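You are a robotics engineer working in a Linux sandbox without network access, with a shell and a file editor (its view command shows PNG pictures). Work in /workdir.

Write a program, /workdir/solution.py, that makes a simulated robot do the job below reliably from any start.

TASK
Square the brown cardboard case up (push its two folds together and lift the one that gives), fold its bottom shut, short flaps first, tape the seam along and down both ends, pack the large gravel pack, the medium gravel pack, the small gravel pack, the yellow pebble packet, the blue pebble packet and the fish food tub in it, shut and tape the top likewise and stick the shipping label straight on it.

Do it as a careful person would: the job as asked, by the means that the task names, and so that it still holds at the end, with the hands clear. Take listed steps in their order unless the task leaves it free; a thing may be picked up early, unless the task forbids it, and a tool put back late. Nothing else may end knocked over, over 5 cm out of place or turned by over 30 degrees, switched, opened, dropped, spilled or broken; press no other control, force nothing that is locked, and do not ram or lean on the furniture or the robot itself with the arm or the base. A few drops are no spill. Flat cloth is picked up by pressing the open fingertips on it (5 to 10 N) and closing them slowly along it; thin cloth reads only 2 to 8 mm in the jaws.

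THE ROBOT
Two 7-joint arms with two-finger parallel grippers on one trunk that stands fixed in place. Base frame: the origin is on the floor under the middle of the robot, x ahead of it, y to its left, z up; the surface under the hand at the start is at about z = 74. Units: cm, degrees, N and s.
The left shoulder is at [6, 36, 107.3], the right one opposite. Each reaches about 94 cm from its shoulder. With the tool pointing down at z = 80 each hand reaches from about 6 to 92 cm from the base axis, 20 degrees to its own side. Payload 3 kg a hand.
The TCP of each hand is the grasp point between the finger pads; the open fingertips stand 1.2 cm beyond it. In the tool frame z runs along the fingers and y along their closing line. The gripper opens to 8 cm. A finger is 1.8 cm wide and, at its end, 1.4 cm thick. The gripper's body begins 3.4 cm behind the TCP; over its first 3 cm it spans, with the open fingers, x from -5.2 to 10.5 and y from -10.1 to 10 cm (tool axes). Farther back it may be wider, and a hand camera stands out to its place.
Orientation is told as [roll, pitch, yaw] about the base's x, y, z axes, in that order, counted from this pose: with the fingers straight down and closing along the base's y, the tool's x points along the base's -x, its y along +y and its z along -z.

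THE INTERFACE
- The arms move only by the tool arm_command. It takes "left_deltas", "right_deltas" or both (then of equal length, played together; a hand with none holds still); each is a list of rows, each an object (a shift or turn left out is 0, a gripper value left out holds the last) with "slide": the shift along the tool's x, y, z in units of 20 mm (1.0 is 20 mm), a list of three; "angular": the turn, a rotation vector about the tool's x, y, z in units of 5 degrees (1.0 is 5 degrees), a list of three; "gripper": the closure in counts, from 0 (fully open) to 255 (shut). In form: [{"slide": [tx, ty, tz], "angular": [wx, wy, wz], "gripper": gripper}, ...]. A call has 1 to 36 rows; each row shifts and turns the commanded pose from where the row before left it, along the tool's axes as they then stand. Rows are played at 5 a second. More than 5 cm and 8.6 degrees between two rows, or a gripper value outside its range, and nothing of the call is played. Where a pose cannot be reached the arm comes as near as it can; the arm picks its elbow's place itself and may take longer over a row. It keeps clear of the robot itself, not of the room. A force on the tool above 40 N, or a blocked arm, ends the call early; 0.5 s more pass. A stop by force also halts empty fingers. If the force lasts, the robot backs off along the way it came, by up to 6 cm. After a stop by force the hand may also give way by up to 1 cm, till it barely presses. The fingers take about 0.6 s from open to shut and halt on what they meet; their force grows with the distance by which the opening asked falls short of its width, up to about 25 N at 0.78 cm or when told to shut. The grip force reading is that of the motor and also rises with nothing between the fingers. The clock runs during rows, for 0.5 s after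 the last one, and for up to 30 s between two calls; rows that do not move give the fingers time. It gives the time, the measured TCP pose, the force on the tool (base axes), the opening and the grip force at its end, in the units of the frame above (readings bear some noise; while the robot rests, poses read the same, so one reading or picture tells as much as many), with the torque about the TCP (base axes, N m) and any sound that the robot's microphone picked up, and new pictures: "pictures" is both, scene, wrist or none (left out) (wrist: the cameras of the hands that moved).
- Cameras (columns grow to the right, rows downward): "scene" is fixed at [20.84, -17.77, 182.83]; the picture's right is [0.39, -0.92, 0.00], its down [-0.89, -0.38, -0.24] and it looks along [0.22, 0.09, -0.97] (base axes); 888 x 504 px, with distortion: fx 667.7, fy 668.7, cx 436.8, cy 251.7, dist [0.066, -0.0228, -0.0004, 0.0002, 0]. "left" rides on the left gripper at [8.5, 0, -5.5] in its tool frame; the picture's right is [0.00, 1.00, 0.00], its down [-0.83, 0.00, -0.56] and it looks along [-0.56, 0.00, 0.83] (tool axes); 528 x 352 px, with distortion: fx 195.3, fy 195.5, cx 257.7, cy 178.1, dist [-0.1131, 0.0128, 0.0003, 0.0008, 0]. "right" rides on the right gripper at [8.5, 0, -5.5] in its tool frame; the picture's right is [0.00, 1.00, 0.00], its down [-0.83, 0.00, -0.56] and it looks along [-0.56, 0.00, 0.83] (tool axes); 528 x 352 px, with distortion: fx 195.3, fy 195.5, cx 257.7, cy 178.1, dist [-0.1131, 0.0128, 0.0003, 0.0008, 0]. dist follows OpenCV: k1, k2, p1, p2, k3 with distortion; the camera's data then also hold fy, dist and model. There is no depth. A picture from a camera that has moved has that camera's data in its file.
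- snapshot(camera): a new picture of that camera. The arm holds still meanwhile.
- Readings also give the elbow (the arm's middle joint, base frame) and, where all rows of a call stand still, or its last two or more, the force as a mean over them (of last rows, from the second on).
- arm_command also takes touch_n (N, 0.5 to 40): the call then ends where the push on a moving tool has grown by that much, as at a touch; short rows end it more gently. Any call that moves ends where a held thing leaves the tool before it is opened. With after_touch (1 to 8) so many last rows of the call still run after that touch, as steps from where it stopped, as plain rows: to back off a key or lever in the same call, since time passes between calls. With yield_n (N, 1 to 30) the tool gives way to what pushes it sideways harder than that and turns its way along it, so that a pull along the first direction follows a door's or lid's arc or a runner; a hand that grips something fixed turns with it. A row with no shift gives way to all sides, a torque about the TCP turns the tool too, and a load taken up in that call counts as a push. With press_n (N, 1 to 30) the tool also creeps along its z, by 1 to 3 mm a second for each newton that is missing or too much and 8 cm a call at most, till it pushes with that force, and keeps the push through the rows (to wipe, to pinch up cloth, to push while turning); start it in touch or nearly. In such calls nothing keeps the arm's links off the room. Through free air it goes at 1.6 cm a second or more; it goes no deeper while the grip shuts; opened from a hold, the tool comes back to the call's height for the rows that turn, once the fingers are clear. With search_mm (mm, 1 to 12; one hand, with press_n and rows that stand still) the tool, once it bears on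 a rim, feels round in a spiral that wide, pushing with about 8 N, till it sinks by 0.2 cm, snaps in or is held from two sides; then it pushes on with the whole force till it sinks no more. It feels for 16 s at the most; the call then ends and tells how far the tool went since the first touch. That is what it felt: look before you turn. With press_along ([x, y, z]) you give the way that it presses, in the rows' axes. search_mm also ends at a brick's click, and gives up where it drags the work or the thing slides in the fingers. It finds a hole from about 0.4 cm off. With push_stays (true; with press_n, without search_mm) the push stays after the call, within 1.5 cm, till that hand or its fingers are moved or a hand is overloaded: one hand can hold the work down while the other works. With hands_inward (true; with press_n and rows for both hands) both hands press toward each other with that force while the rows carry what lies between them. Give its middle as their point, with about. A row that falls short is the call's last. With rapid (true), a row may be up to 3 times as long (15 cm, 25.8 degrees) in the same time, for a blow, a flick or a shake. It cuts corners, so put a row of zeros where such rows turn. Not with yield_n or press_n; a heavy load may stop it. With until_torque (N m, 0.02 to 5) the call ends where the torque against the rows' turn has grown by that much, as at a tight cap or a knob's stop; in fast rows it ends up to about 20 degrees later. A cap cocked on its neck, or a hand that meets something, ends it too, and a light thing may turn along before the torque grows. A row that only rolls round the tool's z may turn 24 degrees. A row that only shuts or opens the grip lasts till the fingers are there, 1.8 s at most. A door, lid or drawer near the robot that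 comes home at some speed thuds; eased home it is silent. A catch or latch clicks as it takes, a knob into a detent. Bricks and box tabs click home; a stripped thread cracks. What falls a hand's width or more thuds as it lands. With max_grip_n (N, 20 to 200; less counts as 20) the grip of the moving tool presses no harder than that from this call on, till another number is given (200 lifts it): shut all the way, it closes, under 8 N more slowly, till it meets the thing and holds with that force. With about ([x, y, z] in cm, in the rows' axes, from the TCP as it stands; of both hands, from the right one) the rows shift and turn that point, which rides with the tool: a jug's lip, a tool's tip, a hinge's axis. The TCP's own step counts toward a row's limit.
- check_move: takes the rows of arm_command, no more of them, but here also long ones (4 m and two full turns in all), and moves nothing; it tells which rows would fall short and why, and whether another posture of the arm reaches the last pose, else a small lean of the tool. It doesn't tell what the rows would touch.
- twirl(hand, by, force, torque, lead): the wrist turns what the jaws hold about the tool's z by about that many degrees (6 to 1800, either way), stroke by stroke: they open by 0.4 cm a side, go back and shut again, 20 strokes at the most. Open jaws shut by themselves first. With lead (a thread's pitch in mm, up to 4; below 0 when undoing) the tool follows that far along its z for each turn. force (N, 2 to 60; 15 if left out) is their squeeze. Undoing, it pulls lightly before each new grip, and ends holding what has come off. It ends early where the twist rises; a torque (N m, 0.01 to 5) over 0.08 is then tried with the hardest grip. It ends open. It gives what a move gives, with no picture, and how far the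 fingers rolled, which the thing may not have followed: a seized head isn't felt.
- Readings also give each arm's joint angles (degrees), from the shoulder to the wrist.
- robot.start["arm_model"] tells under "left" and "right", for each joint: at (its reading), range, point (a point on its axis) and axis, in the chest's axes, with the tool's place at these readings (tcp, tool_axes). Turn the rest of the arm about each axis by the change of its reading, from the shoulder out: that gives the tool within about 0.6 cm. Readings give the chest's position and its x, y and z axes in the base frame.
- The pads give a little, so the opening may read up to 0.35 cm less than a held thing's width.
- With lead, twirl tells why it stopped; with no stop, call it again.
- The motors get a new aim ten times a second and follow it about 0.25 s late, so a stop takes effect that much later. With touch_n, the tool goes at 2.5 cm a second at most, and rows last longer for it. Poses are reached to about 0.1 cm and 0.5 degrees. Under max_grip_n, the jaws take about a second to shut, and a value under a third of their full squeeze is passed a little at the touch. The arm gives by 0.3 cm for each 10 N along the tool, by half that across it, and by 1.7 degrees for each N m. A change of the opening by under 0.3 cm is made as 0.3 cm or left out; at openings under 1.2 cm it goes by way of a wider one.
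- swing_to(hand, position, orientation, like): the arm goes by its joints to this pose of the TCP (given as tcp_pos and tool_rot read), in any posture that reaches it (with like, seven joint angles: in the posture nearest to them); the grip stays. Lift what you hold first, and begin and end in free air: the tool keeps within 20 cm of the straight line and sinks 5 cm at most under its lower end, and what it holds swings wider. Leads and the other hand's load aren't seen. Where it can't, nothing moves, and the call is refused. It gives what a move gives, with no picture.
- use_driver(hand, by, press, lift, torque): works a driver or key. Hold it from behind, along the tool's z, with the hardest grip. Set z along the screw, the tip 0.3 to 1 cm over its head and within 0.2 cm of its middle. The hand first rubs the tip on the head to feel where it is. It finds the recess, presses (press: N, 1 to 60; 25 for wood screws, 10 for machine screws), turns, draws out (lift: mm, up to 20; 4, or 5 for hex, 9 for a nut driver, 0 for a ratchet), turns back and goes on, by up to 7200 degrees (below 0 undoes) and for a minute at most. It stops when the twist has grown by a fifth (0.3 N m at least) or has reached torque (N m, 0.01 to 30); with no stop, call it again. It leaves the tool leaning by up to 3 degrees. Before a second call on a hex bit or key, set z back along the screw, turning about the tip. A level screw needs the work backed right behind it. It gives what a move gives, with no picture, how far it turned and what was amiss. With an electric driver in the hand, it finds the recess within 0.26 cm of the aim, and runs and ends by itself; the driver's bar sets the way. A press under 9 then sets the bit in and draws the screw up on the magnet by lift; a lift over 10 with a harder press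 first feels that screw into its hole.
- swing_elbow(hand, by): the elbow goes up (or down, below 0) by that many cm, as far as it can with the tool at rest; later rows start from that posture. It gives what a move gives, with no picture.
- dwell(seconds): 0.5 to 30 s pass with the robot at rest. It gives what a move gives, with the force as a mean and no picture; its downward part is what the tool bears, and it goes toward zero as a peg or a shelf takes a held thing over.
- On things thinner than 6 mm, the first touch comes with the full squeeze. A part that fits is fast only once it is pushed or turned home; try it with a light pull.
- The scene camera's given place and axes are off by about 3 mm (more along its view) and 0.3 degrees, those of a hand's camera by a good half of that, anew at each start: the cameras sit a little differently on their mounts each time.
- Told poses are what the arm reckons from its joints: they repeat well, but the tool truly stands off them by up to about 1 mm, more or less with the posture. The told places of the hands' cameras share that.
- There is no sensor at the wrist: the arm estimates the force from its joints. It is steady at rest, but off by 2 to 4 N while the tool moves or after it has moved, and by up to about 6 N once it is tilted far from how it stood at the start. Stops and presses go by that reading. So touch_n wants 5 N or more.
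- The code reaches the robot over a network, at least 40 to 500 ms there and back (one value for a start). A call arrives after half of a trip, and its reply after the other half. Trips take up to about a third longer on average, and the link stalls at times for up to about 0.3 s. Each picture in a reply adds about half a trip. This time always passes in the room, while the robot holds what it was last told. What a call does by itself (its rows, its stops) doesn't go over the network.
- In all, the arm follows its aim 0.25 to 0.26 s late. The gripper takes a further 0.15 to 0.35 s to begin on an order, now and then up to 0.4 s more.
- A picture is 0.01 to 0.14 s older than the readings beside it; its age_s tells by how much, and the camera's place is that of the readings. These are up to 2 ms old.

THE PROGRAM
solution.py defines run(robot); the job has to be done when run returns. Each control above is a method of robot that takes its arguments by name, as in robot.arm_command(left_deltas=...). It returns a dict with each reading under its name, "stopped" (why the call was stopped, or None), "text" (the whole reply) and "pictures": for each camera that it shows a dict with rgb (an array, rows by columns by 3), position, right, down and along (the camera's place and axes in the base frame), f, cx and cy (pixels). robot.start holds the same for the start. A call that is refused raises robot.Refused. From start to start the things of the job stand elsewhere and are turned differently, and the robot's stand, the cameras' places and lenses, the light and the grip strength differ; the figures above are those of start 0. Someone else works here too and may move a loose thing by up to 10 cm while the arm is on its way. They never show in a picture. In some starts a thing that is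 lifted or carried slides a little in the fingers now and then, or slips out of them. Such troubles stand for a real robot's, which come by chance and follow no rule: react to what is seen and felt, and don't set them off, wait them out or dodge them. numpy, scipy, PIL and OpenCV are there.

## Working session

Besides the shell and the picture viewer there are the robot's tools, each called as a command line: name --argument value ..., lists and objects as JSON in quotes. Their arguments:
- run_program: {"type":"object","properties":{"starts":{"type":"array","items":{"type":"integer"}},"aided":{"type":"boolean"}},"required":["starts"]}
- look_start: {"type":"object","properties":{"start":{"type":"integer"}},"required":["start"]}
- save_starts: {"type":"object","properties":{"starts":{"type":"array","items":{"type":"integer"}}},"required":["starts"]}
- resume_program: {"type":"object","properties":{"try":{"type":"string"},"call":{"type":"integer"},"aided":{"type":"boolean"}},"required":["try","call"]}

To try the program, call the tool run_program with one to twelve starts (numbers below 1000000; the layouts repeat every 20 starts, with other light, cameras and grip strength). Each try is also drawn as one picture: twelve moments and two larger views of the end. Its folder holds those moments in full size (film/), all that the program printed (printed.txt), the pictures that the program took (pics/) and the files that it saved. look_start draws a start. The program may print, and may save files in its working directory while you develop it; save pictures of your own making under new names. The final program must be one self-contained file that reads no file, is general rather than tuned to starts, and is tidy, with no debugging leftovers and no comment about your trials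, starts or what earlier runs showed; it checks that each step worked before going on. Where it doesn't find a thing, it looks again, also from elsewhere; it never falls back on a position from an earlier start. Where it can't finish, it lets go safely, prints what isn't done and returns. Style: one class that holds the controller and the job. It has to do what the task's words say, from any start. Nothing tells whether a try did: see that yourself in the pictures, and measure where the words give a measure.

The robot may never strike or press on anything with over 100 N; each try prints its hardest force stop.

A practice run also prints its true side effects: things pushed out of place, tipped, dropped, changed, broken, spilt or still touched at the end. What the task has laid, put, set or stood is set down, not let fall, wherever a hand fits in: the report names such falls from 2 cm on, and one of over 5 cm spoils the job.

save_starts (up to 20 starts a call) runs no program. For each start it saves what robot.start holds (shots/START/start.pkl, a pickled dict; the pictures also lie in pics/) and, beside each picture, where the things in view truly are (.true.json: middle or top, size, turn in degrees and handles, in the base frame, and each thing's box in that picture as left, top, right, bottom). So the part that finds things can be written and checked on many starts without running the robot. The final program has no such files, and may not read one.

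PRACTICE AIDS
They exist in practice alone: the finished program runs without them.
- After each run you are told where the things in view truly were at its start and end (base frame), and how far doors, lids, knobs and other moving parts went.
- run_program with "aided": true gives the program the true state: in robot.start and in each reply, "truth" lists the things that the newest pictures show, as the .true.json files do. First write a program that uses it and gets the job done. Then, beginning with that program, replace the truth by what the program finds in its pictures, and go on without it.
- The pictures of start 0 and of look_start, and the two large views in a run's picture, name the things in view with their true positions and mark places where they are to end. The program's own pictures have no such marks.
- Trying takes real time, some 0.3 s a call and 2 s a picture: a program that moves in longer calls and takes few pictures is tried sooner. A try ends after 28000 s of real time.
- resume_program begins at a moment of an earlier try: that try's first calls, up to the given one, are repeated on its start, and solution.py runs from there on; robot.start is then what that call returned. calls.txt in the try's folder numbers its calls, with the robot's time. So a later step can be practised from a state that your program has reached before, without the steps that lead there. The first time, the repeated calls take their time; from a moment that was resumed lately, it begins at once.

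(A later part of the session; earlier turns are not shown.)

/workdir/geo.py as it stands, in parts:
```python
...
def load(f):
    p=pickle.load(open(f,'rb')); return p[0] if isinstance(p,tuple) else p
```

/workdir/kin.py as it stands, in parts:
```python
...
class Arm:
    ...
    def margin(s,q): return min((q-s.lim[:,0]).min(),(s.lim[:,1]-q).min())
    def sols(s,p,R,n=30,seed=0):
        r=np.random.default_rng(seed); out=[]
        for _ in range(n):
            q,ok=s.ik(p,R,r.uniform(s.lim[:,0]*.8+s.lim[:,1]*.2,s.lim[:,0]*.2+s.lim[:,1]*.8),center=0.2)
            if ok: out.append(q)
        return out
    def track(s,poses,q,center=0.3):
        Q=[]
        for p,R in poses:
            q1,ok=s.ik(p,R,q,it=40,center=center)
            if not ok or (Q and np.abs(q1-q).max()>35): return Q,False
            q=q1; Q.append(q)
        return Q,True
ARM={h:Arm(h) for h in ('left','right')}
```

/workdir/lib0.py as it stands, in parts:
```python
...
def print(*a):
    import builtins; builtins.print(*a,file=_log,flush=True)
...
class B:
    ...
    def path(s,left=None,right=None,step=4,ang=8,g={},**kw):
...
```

View /workdir/tmp/a.png

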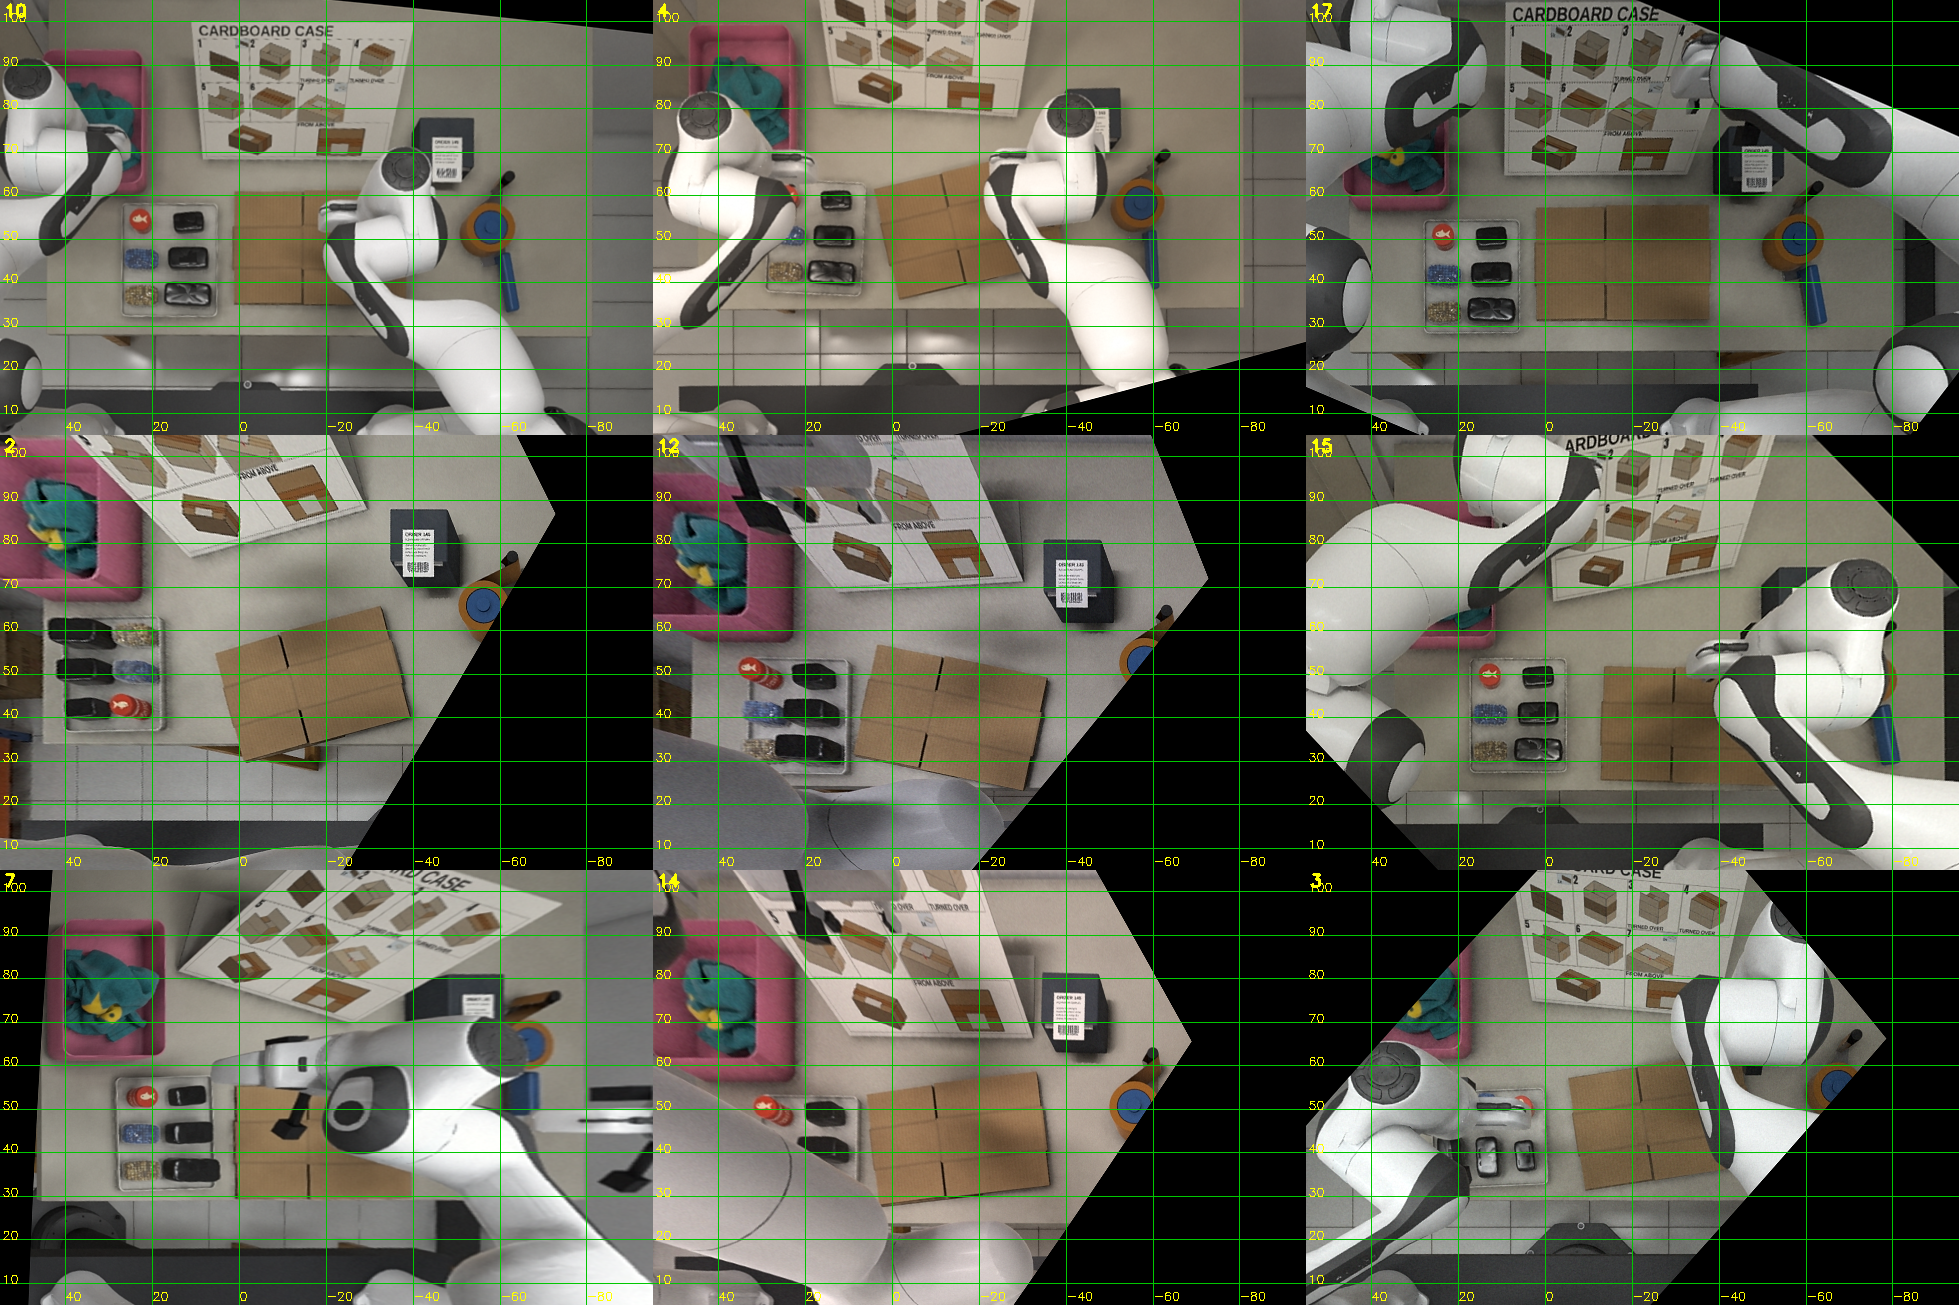

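```bash
cd /workdir; ls; cat lib0.py; cat dbg.py; cat e5.py
```

```text
dbg.py
e1.py
e2.py
e3.py
e4.py
e5.py
geo.py
kin.py
lg.sh
lib0.py
mk.sh
pics
runs
shots
show.py
solution.py
start0
tmp
tools_mont.py
import numpy as np, cv2, math, pickle, os
from scipy.spatial.transform import Rotation as Rot
R0=np.diag([-1.,1,-1])
def rot(r=0,p=0,y=0): return Rot.from_euler('xyz',[r,p,y],degrees=True).as_matrix()@R0
def rpy(R): return Rot.from_matrix(R@R0.T).as_euler('xyz',degrees=True)
def unit(v): v=np.array(v,float); return v/np.linalg.norm(v)
def frame(z,x):
    z=unit(z); x=np.array(x,float); x=unit(x-z*(x@z)); return np.column_stack([x,np.cross(z,x),z])
def camframe(target,campos,down):
    a=unit(np.array(target,float)-campos); d=np.array(down,float); d=unit(d-a*(d@a)); r=np.cross(d,a)
    C=np.column_stack([r,d,a]); Ct=np.column_stack([[0,1,0],unit([-.827,0,-.563]),unit([-.563,0,.827])])
    R=C@Ct.T
    return np.array(campos,float)-R@np.array([8.5,0,-5.5]),R
_log=open('log.txt','w')
def print(*a):
    import builtins; builtins.print(*a,file=_log,flush=True)
np.set_printoptions(precision=2,suppress=True,linewidth=200)
def V(*a): return np.array(a,float)
class B:
    def __init__(s,robot):
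        s.r=robot; s.o=robot.start; s.n=0; s.cmd={}; s.sync()
    def sync(s,*hs):
        for h in hs or ('left','right'): s.cmd[h]=(s.pos(h),s.R(h))
    def cp(s,h): return s.cmd[h][0].copy()
    def cR(s,h): return s.cmd[h][1].copy()
    def pos(s,h): return np.array(s.o[h+'_tcp_pos'],float)
    def R(s,h): return rot(*s.o[h+'_tool_rot'])
    def rows(s,h,way,n,g=None):
        p,R=s.cmd[h]; out=[]
        for (p1,R1),k in zip(way,n):
            p1=p if p1 is None else np.array(p1,float); R1=R if R1 is None else R1
            w=Rot.from_matrix(R.T@R1).as_rotvec()/k; d=(p1-p)/k
            for i in range(k):
                row={'slide':[float(x) for x in R.T@d/2],'angular':[float(x) for x in np.degrees(w)/5]}
                if g is not None: row['gripper']=int(g)
                out.append(row); R=R@Rot.from_rotvec(w).as_matrix()
            p=p1
        s.cmd[h]=(p,R)
        return out
    def count(s,h,way,step,ang):
        p,R=s.cmd[h]; n=[]
        for p1,R1 in way:
            p1=p if p1 is None else np.array(p1,float); R1=R if R1 is None else R1
            n.append(max(1,math.ceil(np.linalg.norm(p1-p)/step),math.ceil(np.degrees(Rot.from_matrix(R.T@R1).magnitude())/ang))); p,R=p1,R1
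        return n
    def path(s,left=None,right=None,step=4,ang=8,g={},**kw):
        W={h:w for h,w in (('left',left),('right',right)) if w is not None}
        ns=[s.count(h,w,step,ang) for h,w in W.items()]
        n=[max(x) for x in zip(*ns)]
        rows={h:s.rows(h,w,n,g.get(h)) for h,w in W.items()}
        N=sum(n)
        for i in range(0,N,36):
            k=dict(kw)
            if i+36<N: k.pop('pictures',None)
            s.o=s.r.arm_command(**{h+'_deltas':r[i:i+36] for h,r in rows.items()},**k)
            if s.o['stopped']:
                print('  stopped:',s.o['stopped'][:110])
                s.sync(*(() if 'limit' in s.o['stopped'] else W)); break
        else:
            for h,w in W.items():
                if 'press_n' in kw or 'yield_n' in kw: s.sync(h)
                elif np.linalg.norm(s.pos(h)-s.cp(h))>1.5 or Rot.from_matrix(s.R(h).T@s.cR(h)).magnitude()>0.1:
                    print('  short',h,s.pos(h),s.cp(h),rpy(s.R(h)),rpy(s.cR(h)),[l for l in s.o['text'].split('\n') if ':' not in l[:26] or 'note' in l[:10]]); s.sync(h)
        return s.o
    def go(s,h,p=None,R=None,g=None,**kw): return s.path(**{h:[(p,R)]},g={h:g},**kw)
    def grip(s,h,g,n=3,**kw):
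        s.o=s.r.arm_command(**{h+'_deltas':[{'gripper':int(g)}]*n},**kw); return s.o
    def swing(s,h,p,R,like=None):
        k={} if like is None else {'like':[float(x) for x in like]}
        s.o=s.r.swing_to(hand=h,position=[float(x) for x in p],orientation=[float(x) for x in rpy(R)],**k); s.sync(h); return s.o
    def snap(s,c,name=None):
        o=s.r.snapshot(camera=c); p=o['pictures'][c]
        if name:
            cv2.imwrite(name+'.png',p['rgb'][:,:,::-1]); pickle.dump((p,o.get('truth')),open(name+'.pkl','wb'))
        s.last=o
        return p
    def st(s,tag=''):
        o=s.o
        print(tag,'t=%.1f'%o['clock'],' | '.join('%s p%s r%s F%s w%.2f'%(h[0],o[h+'_tcp_pos'],o[h+'_tool_rot'],o[h+'_contact_force'],o[h+'_width']) for h in ('left','right')))

def Rx(a): return Rot.from_euler('x',a,degrees=True).as_matrix()
def Ry(a): return Rot.from_euler('y',a,degrees=True).as_matrix()
def Rz(a): return Rot.from_euler('z',a,degrees=True).as_matrix()
def sind(a): return math.sin(math.radians(a))
def cosd(a): return math.cos(math.radians(a))
def short(n): return n.replace('brown cardboard case ','').replace(' flap','').replace('bottom','B').replace('top','T').replace(' wall','W').replace('front','f').replace('back','b').replace('left','l').replace('right','r').replace(' ','')
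def truth(b,name=None,cams=('scene','left','right'),full=False):
    T={}; ims=[]
    for c in cams:
        o=b.r.snapshot(camera=c); p=o['pictures'][c]
        for t in o.get('truth') or []: T[short(t['name'])]=t
        ims.append(cv2.resize(p['rgb'],(620,352),interpolation=cv2.INTER_AREA) if c=='scene' else p['rgb'])
        if name: pickle.dump(p,open(name+'_'+c+'.pkl','wb'))
    if name: cv2.imwrite(name+'.png',np.hstack(ims)[:,:,::-1])
    print('  ',name,' '.join('%s=%.0f'%(k,t['now']) for k,t in sorted(T.items()) if 'now' in t), *[(k,t.get('top') or t.get('centre'),t.get('yaw'),t.get('tilt')) for k,t in T.items() if k in('inside','bluetapegun','browncardboardcase') or 'tape' in k and k!='bluetapegun'])
    if full:
        for k,t in sorted(T.items()):
            if 'now' in t: print('     ',k,t['centre'],t['axis'],t['pivot'])
    return T
def tr(b,tag=''):
    o=b.o; T={short(t['name']):t for t in o.get('truth') or []}
    c=T.get('browncardboardcase')
    print(tag,' | '.join('%s %s F%s'%(h[0],np.round(o[h+'_tcp_pos'],1),np.round(o[h+'_contact_force'],0)) for h in ('left','right')),' '.join('%s=%.0f'%(k,t['now']) for k,t in sorted(T.items()) if 'now' in t),(c['centre'],c['yaw'],c['tilt']) if c else '')
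    return T
def run(robot):
    b=B(robot)
    X=49; yl=-8; yr=-48
    b.path(left=[(V(X,yl+1.2,95),rot(0,0,-90))],right=[(V(X,yr-2,95),rot(0,0,90))])
    b.path(left=[(V(X,yl+1.2,75.35),None)],right=[(V(X,yr-2,75.35),None)],step=1.5)
    b.go('right',V(X,yr+3,75.35),touch_n=8,step=0.3); tr(b)
    b.path(left=[(b.cp('left')+V(0,-0.7,0),None)],right=[(b.cp('right')+V(0,0.4,0),None)],step=0.3); tr(b)
    cl=V(0,-0.9,-0.8); cr=V(0,0.9,-0.6)
    p=b.cp('right')+cr; q=b.cp('left')+cl; D0=q[1]-p[1]
    def poses(t):
        D=math.sqrt(24**2+16**2+2*24*16*cosd(t)); al=math.degrees(math.asin(16*sind(t)/D))
        f=min(1,max(0,(t-20)/50)); be=al*(1-f)
        hl=24*sind(al-be); d=D+D0-40+1.0*min(1,max(0,(t-10)/30))
        L=q+V(0,-(40-D)/2*f,hl); R=L+V(0,-d*cosd(be),d*sind(be)-0.55)
        ll=min(35,max(0,(t-45)*0.6)); lr=ll*0.5
        return (L-Rx(-ll)@cl,Rx(-ll)@rot(0,0,-90)),(R-Rx(lr)@cr,Rx(lr)@rot(0,0,90))
    def sweep(ts):
        P=[poses(t) for t in ts]
        b.path(left=[a for a,_ in P],right=[a for _,a in P],step=0.7); return tr(b,ts[-1])
    sweep([4,6,9,12,16,20,25,30])
    for ts in ([35,40,45,50],[55,60,65,70],[75,80],[85],[88],[91],[94],[97],[100],[105],[110],[115],[120]):
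        sweep(ts)
        if b.o['stopped']: break
    truth(b,'s1')
    for ts in ([110,100,90],[80],[70],[60],[50],[40],[30]): sweep(ts)
    truth(b,'s2')
```

```bash
cd /workdir; cat kin.py; cat geo.py; cat show.py; cat tools_mont.py; cat mk.sh lg.sh
```

```text
import numpy as np, pickle, math
from scipy.spatial.transform import Rotation as Rot
_d=pickle.load(open('/workdir/shots/0/start.pkl','rb'))
class Arm:
    def __init__(s,h):
        m=_d['arm_model'][h]; s.at=np.array(m['at']); s.lim=np.array(m['range']); s.P=np.array(m['point'])+[0,0,107.29]
        s.A=np.array(m['axis']); s.A/=np.linalg.norm(s.A,axis=1)[:,None]; s.t=np.array(m['tcp'])+[0,0,107.29]; s.T=np.array(m['tool_axes']).T
        s.Kx=[np.array([[0,-a[2],a[1]],[a[2],0,-a[0]],[-a[1],a[0],0]]) for a in s.A]
    def fk(s,q):
        R=np.eye(3); t=np.zeros(3); P=np.zeros((7,3)); A=np.zeros((7,3)); d=np.radians(q-s.at)
        for i in range(7):
            P[i]=R@s.P[i]+t; A[i]=R@s.A[i]; K=s.Kx[i]
            Ri=np.eye(3)+math.sin(d[i])*K+(1-math.cos(d[i]))*K@K
            t=t+R@(s.P[i]-Ri@s.P[i]); R=R@Ri
        return R@s.t+t,R@s.T,P,A
    def ik(s,p,R,q,it=60,center=0.0):
        q=np.array(q,float); mid=s.lim.mean(1); half=(s.lim[:,1]-s.lim[:,0])/2
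        for k in range(it):
            p0,R0,P,A=s.fk(q); e=np.r_[(p-p0)/30,Rot.from_matrix(R@R0.T).as_rotvec()]
            n=np.linalg.norm(e)
            if n<2e-3 and (k>3 or not center): return q,True
            J=np.vstack([np.cross(A,p0-P).T/30,A.T]); Ji=J.T@np.linalg.inv(J@J.T+1e-3*np.eye(6))
            dq=Ji@(e*min(1,0.4/n))
            if center and k<it-15:
                u=(q-mid)/half; dq+=(np.eye(7)-Ji@J)@(-center*u**7)
            q=np.clip(q+np.degrees(dq),s.lim[:,0],s.lim[:,1])
        return q,n<5e-3
    def margin(s,q): return min((q-s.lim[:,0]).min(),(s.lim[:,1]-q).min())
    def sols(s,p,R,n=30,seed=0):
        r=np.random.default_rng(seed); out=[]
        for _ in range(n):
            q,ok=s.ik(p,R,r.uniform(s.lim[:,0]*.8+s.lim[:,1]*.2,s.lim[:,0]*.2+s.lim[:,1]*.8),center=0.2)
            if ok: out.append(q)
        return out
    def track(s,poses,q,center=0.3):
        Q=[]
        for p,R in poses:
            q1,ok=s.ik(p,R,q,it=40,center=center)
            if not ok or (Q and np.abs(q1-q).max()>35): return Q,False
            q=q1; Q.append(q)
        return Q,True
ARM={h:Arm(h) for h in ('left','right')}
import numpy as np, cv2, pickle
def K(p): return np.array([[p['f'],0,p['cx']],[0,p['fy'],p['cy']],[0,0,1.]])
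def C(p): return np.column_stack([p['right'],p['down'],p['along']])
def proj(p,X):
    X=np.asarray(X,float); Y=(X.reshape(-1,3)-p['position'])@C(p)
    x=Y[:,0]/Y[:,2]; y=Y[:,1]/Y[:,2]; r2=x*x+y*y; k1,k2,p1,p2,k3=p['dist']
    d=1+k1*r2+k2*r2*r2+k3*r2**3
    u=x*d+2*p1*x*y+p2*(r2+2*x*x); v=y*d+p1*(r2+2*y*y)+2*p2*x*y
    o=np.column_stack([p['f']*u+p['cx'],p['fy']*v+p['cy']]); o[(Y[:,2]<0.1)|(r2>6)]=-1e4
    return o.reshape(X.shape[:-1]+(2,))
def ortho(p,o,a,b,ra,rb,res=0.05):
    A,Bv=np.meshgrid(np.arange(ra[0],ra[1],res),np.arange(rb[0],rb[1],res))
    X=np.asarray(o,float)+A[...,None]*np.asarray(a,float)+Bv[...,None]*np.asarray(b,float)
    uv=proj(p,X).astype(np.float32)
    return cv2.remap(p['rgb'],uv[...,0],uv[...,1],cv2.INTER_CUBIC)[:,:,::-1].copy()
def grid(im,ra,rb,res,step=1):
    for a in np.arange(np.ceil(ra[0]),ra[1],step):
        x=int((a-ra[0])/res); cv2.line(im,(x,0),(x,8),(0,255,0),1)
        for b in np.arange(np.ceil(rb[0]),rb[1],step): cv2.circle(im,(x,int((b-rb[0])/res)),1,(0,255,0),-1)
        if a%2==0: cv2.putText(im,'%d'%a,(x-6,20),0,0.4,(0,255,255),1)
    for b in np.arange(np.ceil(rb[0]),rb[1],step):
        if b%2==0: cv2.putText(im,'%d'%b,(0,int((b-rb[0])/res)+4),0,0.4,(0,255,255),1)
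    return im
def load(f):
    p=pickle.load(open(f,'rb')); return p[0] if isinstance(p,tuple) else p
import sys,glob,os
from tools_mont import *
# usage: show.py pattern[,pattern] cols scale [run]
runs=sorted(glob.glob('runs/*'),key=lambda r:int(os.path.basename(r).split('_')[0]))
run=sys.argv[4] if len(sys.argv)>4 else runs[-1]
f=[]
for p in sys.argv[1].split(','): f+=sorted(glob.glob(run+'/'+p+'.png'))
print(run,len(f))
mont(f,'tmp/a.png',int(sys.argv[2]),float(sys.argv[3]))
import sys, cv2, numpy as np
def mont(files, out, cols=3, scale=1.0, labels=None):
    ims=[cv2.imread(f) if isinstance(f,str) else f for f in files]
    ims=[cv2.resize(i,None,fx=scale,fy=scale,interpolation=cv2.INTER_AREA if scale<1 else cv2.INTER_CUBIC) for i in ims]
    h=max(i.shape[0] for i in ims); w=max(i.shape[1] for i in ims)
    rows=(len(ims)+cols-1)//cols
    M=np.zeros((rows*h,cols*w,3),np.uint8)
    for k,i in enumerate(ims):
        M[(k//cols)*h:(k//cols)*h+i.shape[0],(k%cols)*w:(k%cols)*w+i.shape[1]]=i
        t=labels[k] if labels else (files[k].split('/')[-1] if isinstance(files[k],str) else str(k))
        cv2.putText(M,t,((k%cols)*w+4,(k//cols)*h+16),cv2.FONT_HERSHEY_SIMPLEX,0.55,(0,255,255),2)
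    cv2.imwrite(out,M)
if __name__=='__main__':
    mont(sys.argv[4:],sys.argv[1],int(sys.argv[2]),float(sys.argv[3]))
#!/bin/bash
cat "$@" > /workdir/solution.py
#!/bin/bash
d=$(ls -d /workdir/runs/* | sort | tail -1); echo $d; cat $d/log.txt | tail -${1:-60} | cut -c1-${2:-260}; tail -5 $d/printed.txt 2>/dev/null
```

```bash
cd /workdir; ls runs; ls start0/pics; cat start0/pics/000_scene.true.json 2>/dev/null | head -5; python3 -c "
import json,glob
f=glob.glob('shots/0/pics/*scene*.true.json')[0]
d=json.load(open(f))
print(type(d))
for t in (d if isinstance(d,list) else d.get('things',d)): print(t)
"
```

```text
002_start0
003_start0
004_start0
005_start0
006_start0
007_start0
008_start0
009_start0
010_start0
011_start0
012_start0
000_left.json
000_left.png
000_right.json
000_right.png
000_scene.json
000_scene.png
<class 'dict'>
{'name': 'large gravel pack', 'centre': [37.7, 2.0, 76.3], 'size': [10.8, 5.4, 3.9], 'yaw': -92.0, 'tilt': 0, 'foot_top_z': [74.4, 78.3], 'box': [330, 243, 401, 296]}
{'name': 'brown cardboard case inside', 'top': [44.5, -20.0, 82.3], 'size': [22.8, 14.8], 'yaw': -90.0}
{'name': 'medium gravel pack', 'centre': [46.0, 2.0, 76.0], 'size': [9.2, 5.0, 3.3], 'yaw': -89.0, 'tilt': 0, 'foot_top_z': [74.4, 77.7], 'box': [358, 204, 416, 248]}
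{'name': 'small gravel pack', 'centre': [54.3, 2.0, 75.8], 'size': [7.0, 4.4, 2.8], 'yaw': -86.0, 'tilt': 0, 'foot_top_z': [74.4, 77.2], 'box': [402, 166, 430, 200]}
{'name': 'yellow pebble packet', 'centre': [37.7, 12.7, 75.7], 'size': [7.6, 4.7, 2.6], 'yaw': -88.0, 'tilt': 0, 'foot_top_z': [74.4, 77.0], 'box': [290, 228, 333, 265]}
{'name': 'blue pebble packet', 'centre': [46.0, 12.7, 75.7], 'size': [7.6, 4.7, 2.6], 'yaw': -93.0, 'tilt': 0, 'foot_top_z': [74.4, 77.0], 'box': [304, 183, 354, 222]}
{'name': 'fish food tub', 'centre': [54.3, 12.7, 76.3], 'size': [4.8, 4.8, 3.8], 'yaw': -90.0, 'tilt': 0, 'foot_top_z': [74.4, 78.2]}
{'name': 'shipping label', 'centre': [66.5, -55.0, 81.5], 'size': [6.4, 9.6, 0.0], 'yaw': -90.0, 'tilt': 0, 'foot_top_z': [81.4, 81.6]}
{'name': 'brown cardboard case back wall', 'centre': [49.0, -36.0, 75.0], 'moves': 'turns', 'axis': [-1.0, 0.0, 0.0], 'pivot': [49.0, -48.0, 74.9], 'now': 178.0, 'shut_open': [90.0, 0.0], 'box': [527, 242, 677, 357]}
{'name': 'brown cardboard case back bottom flap', 'centre': [40.0, -36.0, 75.0], 'handles': [[36.7, -39.9, 75.0]], 'moves': 'turns', 'axis': [0.0, -1.0, 0.0], 'pivot': [44.0, -36.0, 75.0], 'now': 0.0, 'shut_open': [90.0, 0.0], 'box': [512, 298, 669, 378]}
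{'name': 'brown cardboard case back top flap', 'centre': [58.0, -36.0, 75.0], 'handles': [[61.3, -36.0, 75.0]], 'moves': 'turns', 'axis': [0.0, 1.0, 0.0], 'pivot': [54.0, -36.0, 75.0], 'now': 0.0, 'shut_open': [90.0, 0.0], 'box': [551, 200, 610, 260]}
{'name': 'order tray', 'centre': [46.0, 6.5, 74.6], 'size': [22.0, 26.0, 1.2], 'yaw': -90.0, 'tilt': 0, 'foot_top_z': [74.0, 75.2], 'box': [280, 134, 451, 311]}
{'name': 'brown cardboard case front bottom flap', 'centre': [40.0, -20.0, 74.1], 'handles': [[36.7, -16.1, 74.1]], 'moves': 'turns', 'axis': [0.0, 1.0, 0.0], 'pivot': [44.0, -20.0, 74.1], 'now': 0.0, 'shut_open': [90.0, 0.0], 'box': [420, 297, 555, 363]}
{'name': 'brown cardboard case front top flap', 'centre': [58.0, -20.0, 74.1], 'handles': [[61.3, -20.0, 74.1]], 'moves': 'turns', 'axis': [0.0, -1.0, 0.0], 'pivot': [54.0, -20.0, 74.1], 'now': 0.0, 'shut_open': [90.0, 0.0], 'box': [480, 167, 568, 244]}
{'name': 'brown cardboard case left bottom flap', 'centre': [40.3, -16.0, 74.8], 'handles': [[37.1, -18.6, 74.9]], 'moves': 'turns', 'axis': [0.0, -1.0, 0.03], 'pivot': [44.3, -16.0, 74.8], 'now': 0.0, 'shut_open': [90.0, 0.0], 'box': [421, 260, 527, 341]}
{'name': 'brown cardboard case left wall', 'centre': [49.0, -16.0, 74.8], 'moves': 'turns', 'axis': [-1.0, 0.0, 0.0], 'pivot': [49.0, -24.0, 74.9], 'now': 2.0, 'shut_open': [90.0, 0.0], 'box': [438, 209, 549, 296]}
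```

View /workdir/start0/pics/000_scene.png

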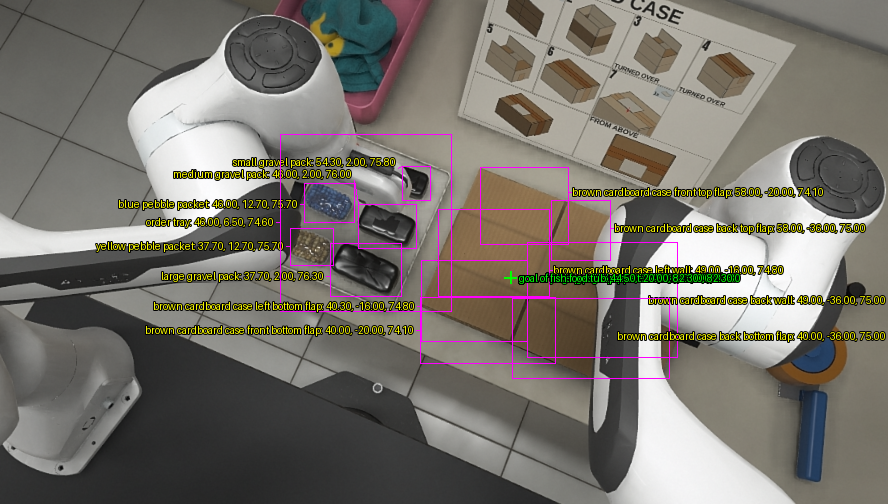

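```bash
cd /workdir; ls runs/00[3-8]_start0/*.png | tr '\n' ' '; cat e2.py | head -60; ls tmp
```

```text
runs/003_start0/a0.png runs/003_start0/a1.png runs/003_start0/a2.png runs/003_start0/a3.png runs/003_start0/b0.png runs/003_start0/b1.png runs/003_start0/b2.png runs/003_start0/b3.png runs/003_start0/b4.png runs/003_start0/c0.png runs/003_start0/c1.png runs/003_start0/film.png runs/003_start0/sc.png runs/004_start0/film.png runs/004_start0/n0.png runs/004_start0/n1.png runs/004_start0/n2.png runs/004_start0/n3.png runs/004_start0/n4.png runs/004_start0/n5.png runs/004_start0/n6.png runs/004_start0/p0.png runs/004_start0/p1.png runs/004_start0/p2.png runs/004_start0/q0.png runs/004_start0/q1.png runs/004_start0/q2.png runs/004_start0/r0.png runs/004_start0/r1.png runs/005_start0/film.png runs/005_start0/s0.png runs/005_start0/s1.png runs/005_start0/s2.png runs/005_start0/s3.png runs/005_start0/s4.png runs/005_start0/s5.png runs/006_start0/film.png runs/006_start0/s0.png runs/006_start0/s1.png runs/007_start0/film.png runs/007_start0/h0.png runs/007_start0/h1.png runs/007_start0/h2.png runs/007_start0/h3.png runs/007_start0/s0.png runs/007_start0/s1.png runs/008_start0/film.png runs/008_start0/s0.png runs/008_start0/s1.png def look(b,h,t,c,down,name):
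    p,R=camframe(t,V(*c),V(*down)); b.go(h,p,R); b.snap(h,name)
def run(robot):
    b=B(robot)
    b.path(left=[(V(40,25,110),rot())],right=[(V(40.1,-70.3,90),rot(0,0,10))])
    b.go('right',V(40.1,-70.3,76.9),step=2); b.st(); b.snap('right','a0')
    b.grip('right',255,5); b.st(); b.snap('right','a1'); print(b.o['text'])
    b.go('right',V(40.1,-70.3,95),step=2); b.st(); b.snap('right','a2'); print(b.o['text'])
    b.go('right',V(40,-25,100),rot(0,0,90),step=3); b.st(); b.snap('right','a3'); print([t for t in b.last['truth'] if 'gun' in t['name']])
    # roller is near (40,-1,100)
    t=V(40,-2,100)
    b.go('left',V(45,12,112),rot(0,0,-90))
    for i,(c,d) in enumerate([((40,0,116),(0,-1,0)),((40,10,108),(0,-1,1)),((40,12,100),(0,0,1)),((33,8,100),(0,0,1)),((28,0,101),(0,0,1))]):
        if i==0: c=(40,4,119)
        p,R=camframe(t+V(0,0,-3),V(*c),V(*d)); print(p,rpy(R))
        b.go('left',p-R[:,2]*2,R); b.st(); b.snap('left','b%d'%i)
    b.go('left',V(30,15,110),rot(0,0,-90))
    b.go('left',V(48,15,110),rot(0,-30,-90))
    for i,(c,d) in enumerate([((49,8,101),(0,0,1)),((54,0,101),(0,0,1))]):
        p,R=camframe(t+V(0,0,-3),V(*c),V(*d)); print(p,rpy(R))
        b.go('left',p-R[:,2]*2,R); b.st(); b.snap('left','c%d'%i)
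    b.snap('scene','sc')
a.png
b.png
rights.png
scenes.png
```

```bash
cd /workdir; python3 show.py 'n0,n2,n4,p0,p2,q1' 3 1.0 runs/004_start0; cat e3.py
```

```text
runs/004_start0 6
def run(robot):
    b=B(robot)
    b.path(left=[(V(40,25,110),rot())],right=[(V(60,-68,95),rot(0,0,10))])
    def at(c,R,name):
        p=V(*c)-R@V(8.5,0,-5.5)
        b.go('right',V(*b.pos('right')[:2],95)); b.go('right',V(*p[:2],95),R); b.go('right',p,R,step=3); b.st(name); b.snap('right',name)
    at((62,-66,88),rot(0,25,0),'n0')
    at((62,-66,88),rot(0,0,-90),'n1')
    at((62,-76,88),rot(0,-15,90),'n2')
    at((62,-73,87),rot(0,-15,90),'n3')
    at((52,-78,88),rot(0,-15,90),'n4')
    at((70,-70,89),rot(0,-10,160),'n5')
    at((53,-66,100),rot(0,34,10),'n6')
    b.go('right',V(*b.pos('right')[:2],100)); b.go('right',V(45,-70,100),rot(0,0,10))
    # pick near the roll
    a=math.radians(10); h=V(40.1,-70.3,76.9)+4.5*V(math.cos(a),math.sin(a),0)
    b.go('right',h+V(0,0,8),rot(0,0,10)); b.go('right',h,step=2); b.grip('right',255,5); b.st(); b.snap('right','p0')
    b.go('right',h+V(0,0,20),step=1.5); b.st(); b.snap('right','p1'); print(b.o['right_torque'],[t for t in b.last['truth'] if 'gun' in t['name']])
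    b.go('right',V(40,-25,100),rot(0,0,90),step=3); b.st(); b.snap('right','p2'); print(b.o['right_torque'],[t for t in b.last['truth'] if 'gun' in t['name']])
    t=V(40,-7,100)
    b.go('left',V(45,12,112),rot(0,0,-90))
    for i,(c,d) in enumerate([((40,-1,112),(0,-1,0)),((40,3,101),(0,0,1)),((33,0,100),(0,0,1))]):
        p,R=camframe(t+V(0,0,-4),V(*c),V(*d))
        b.go('left',p-R[:,2]*2,R); b.st(); b.snap('left','q%d'%i)
    b.go('left',V(30,15,110),rot(0,0,-90))
    b.go('left',V(48,15,110),rot(0,-30,-90))
    for i,(c,d) in enumerate([((47,0,100),(0,0,1)),((51,-6,100),(0,0,1))]):
        p,R=camframe(t+V(0,0,-4),V(*c),V(*d))
        b.go('left',p-R[:,2]*2,R); b.st(); b.snap('left','r%d'%i)
    print([t for t in b.last['truth'] if 'gun' in t['name']])
```

View /workdir/tmp/a.png

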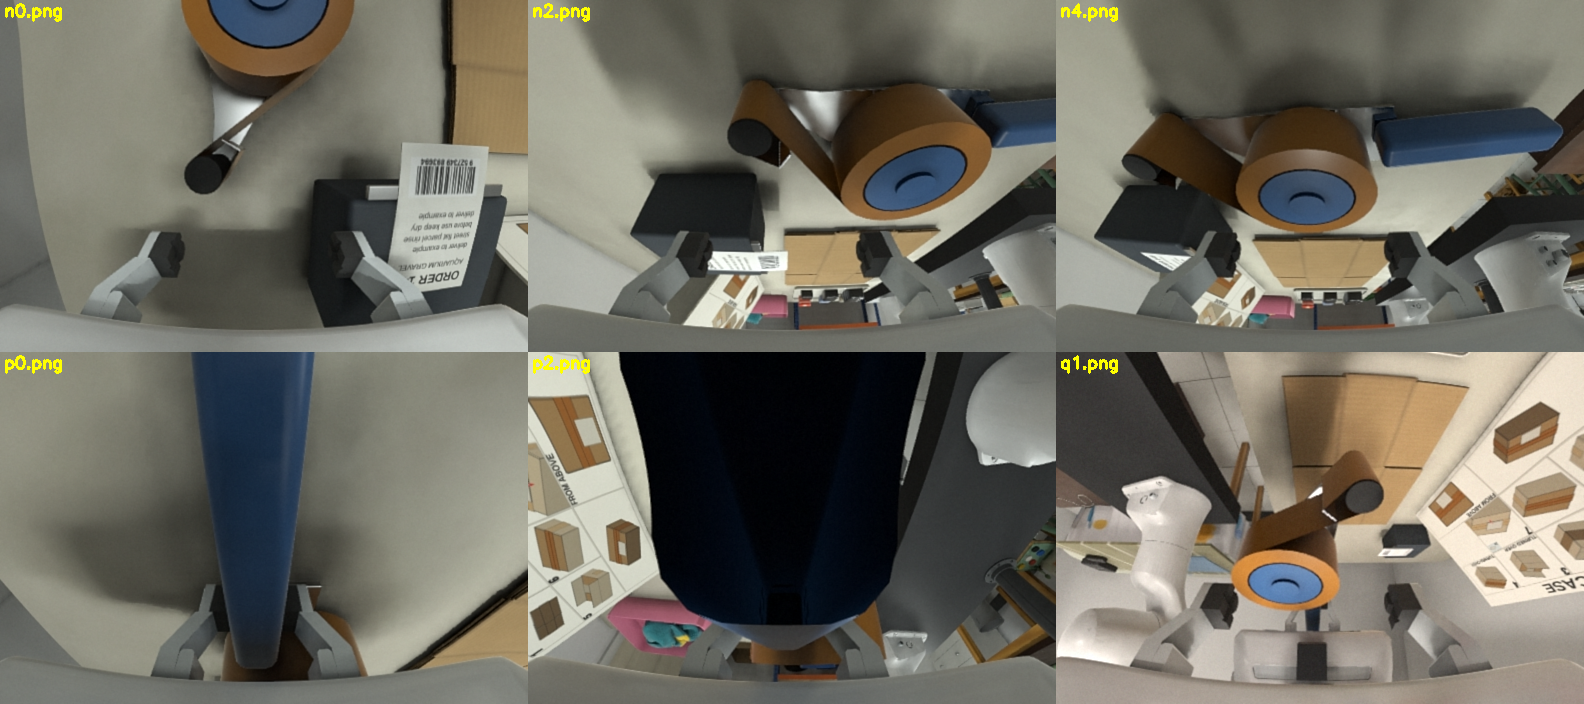

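```bash
cd /workdir; cat > tmp/k1.py <<'E'
import sys; sys.path.insert(0,'/workdir')
from kin import *
np.set_printoptions(precision=0,suppress=True,linewidth=200)
def Ry(a): return Rot.from_euler('y',a,degrees=True).as_matrix()
R0=np.diag([-1.,1,-1])
A=ARM['right']; print(A.lim.T)
def gun(c,az,phi,pitch,ug):
    s=np.array([math.cos(math.radians(az)),math.sin(math.radians(az)),0]); z=np.array([0,0,1.]); f=math.radians(phi)
    u=-(math.cos(f)*s+math.sin(f)*z); v=-math.sin(f)*s+math.cos(f)*z; G=np.column_stack([u,v,np.cross(u,v)])
    return c+G@np.array([ug-14.1,3.35,0]),G@Ry(-pitch)@R0
def tape(cx,cy,az,pitch,ug):
    s=np.array([math.cos(math.radians(az)),math.sin(math.radians(az)),0]); C=np.array([cx,cy,85.]); Z=np.array([0,0,1.])
    W=[(-13.2,-6,120),(-13.2,-3,115),(-13.2,0,110),(-12,1.2,100),(-6,1.2,90),(0,1.2,80),(6,1.2,70),(12,1.2,60),(13.2,0,48),(13.2,-3,36),(13.2,-6,25)]
    return [gun(C+a*s+h*Z,az,f,pitch,ug) for a,h,f in W]
if __name__=='__main__':
  for pitch,ug in ((21,-4.8),(43,-9),(90,-12.5)):
    for cx,cy in ((45,-25),(55,-20)):
      out=[]
      for az in range(-180,180,30):
        P=tape(cx,cy,az,pitch,ug); best=-1
        for q in A.sols(*P[5],n=6):
            Q1,o1=A.track(P[5:],q); Q2,o2=A.track(P[5::-1],q)
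            if o1 and o2: best=max(best,min(A.margin(x) for x in Q1+Q2))
        out.append('%d:%.0f'%(az,best))
      print(pitch,cx,cy,' '.join(out),flush=True)
E
time python3 tmp/k1.py; grep -i -A3 gun shots/0/pics/*right*.true.json | head -0; python3 - <<'E'
import json,glob
for f in glob.glob('/workdir/shots/[0-3]/pics/*.true.json'):
    d=json.load(open(f))
    for t in d.get('things',d):
        if 'gun' in t['name']: print(f[-30:],t)
E
```

```text
[[-164.  -99. -164.    6. -164.  -33. -209.]
 [ 164.   99.  164.  174.  164.  179.  119.]]
21 45 -25 -180:-1 -150:12 -120:37 -90:47 -60:16 -30:-1 0:-1 30:-1 60:-1 90:2 120:2 150:-1
21 55 -20 -180:-1 -150:-1 -120:-1 -90:-1 -60:-1 -30:-1 0:-1 30:-1 60:-1 90:-1 120:6 150:-1
43 45 -25 -180:-1 -150:-1 -120:36 -90:56 -60:-1 -30:-1 0:-1 30:-1 60:-1 90:7 120:7 150:-1
43 55 -20 -180:-1 -150:-1 -120:-1 -90:-1 -60:-1 -30:-1 0:-1 30:-1 60:-1 90:22 120:15 150:7
90 45 -25 -180:-1 -150:-1 -120:17 -90:36 -60:35 -30:-1 0:-1 30:-1 60:-1 90:31 120:18 150:-1
90 55 -20 -180:-1 -150:-1 -120:-1 -90:49 -60:-1 -30:-1 0:-1 30:-1 60:-1 90:-1 120:18 150:-1
real	0m8.085s
user	0m7.892s
sys	0m0.093s
```

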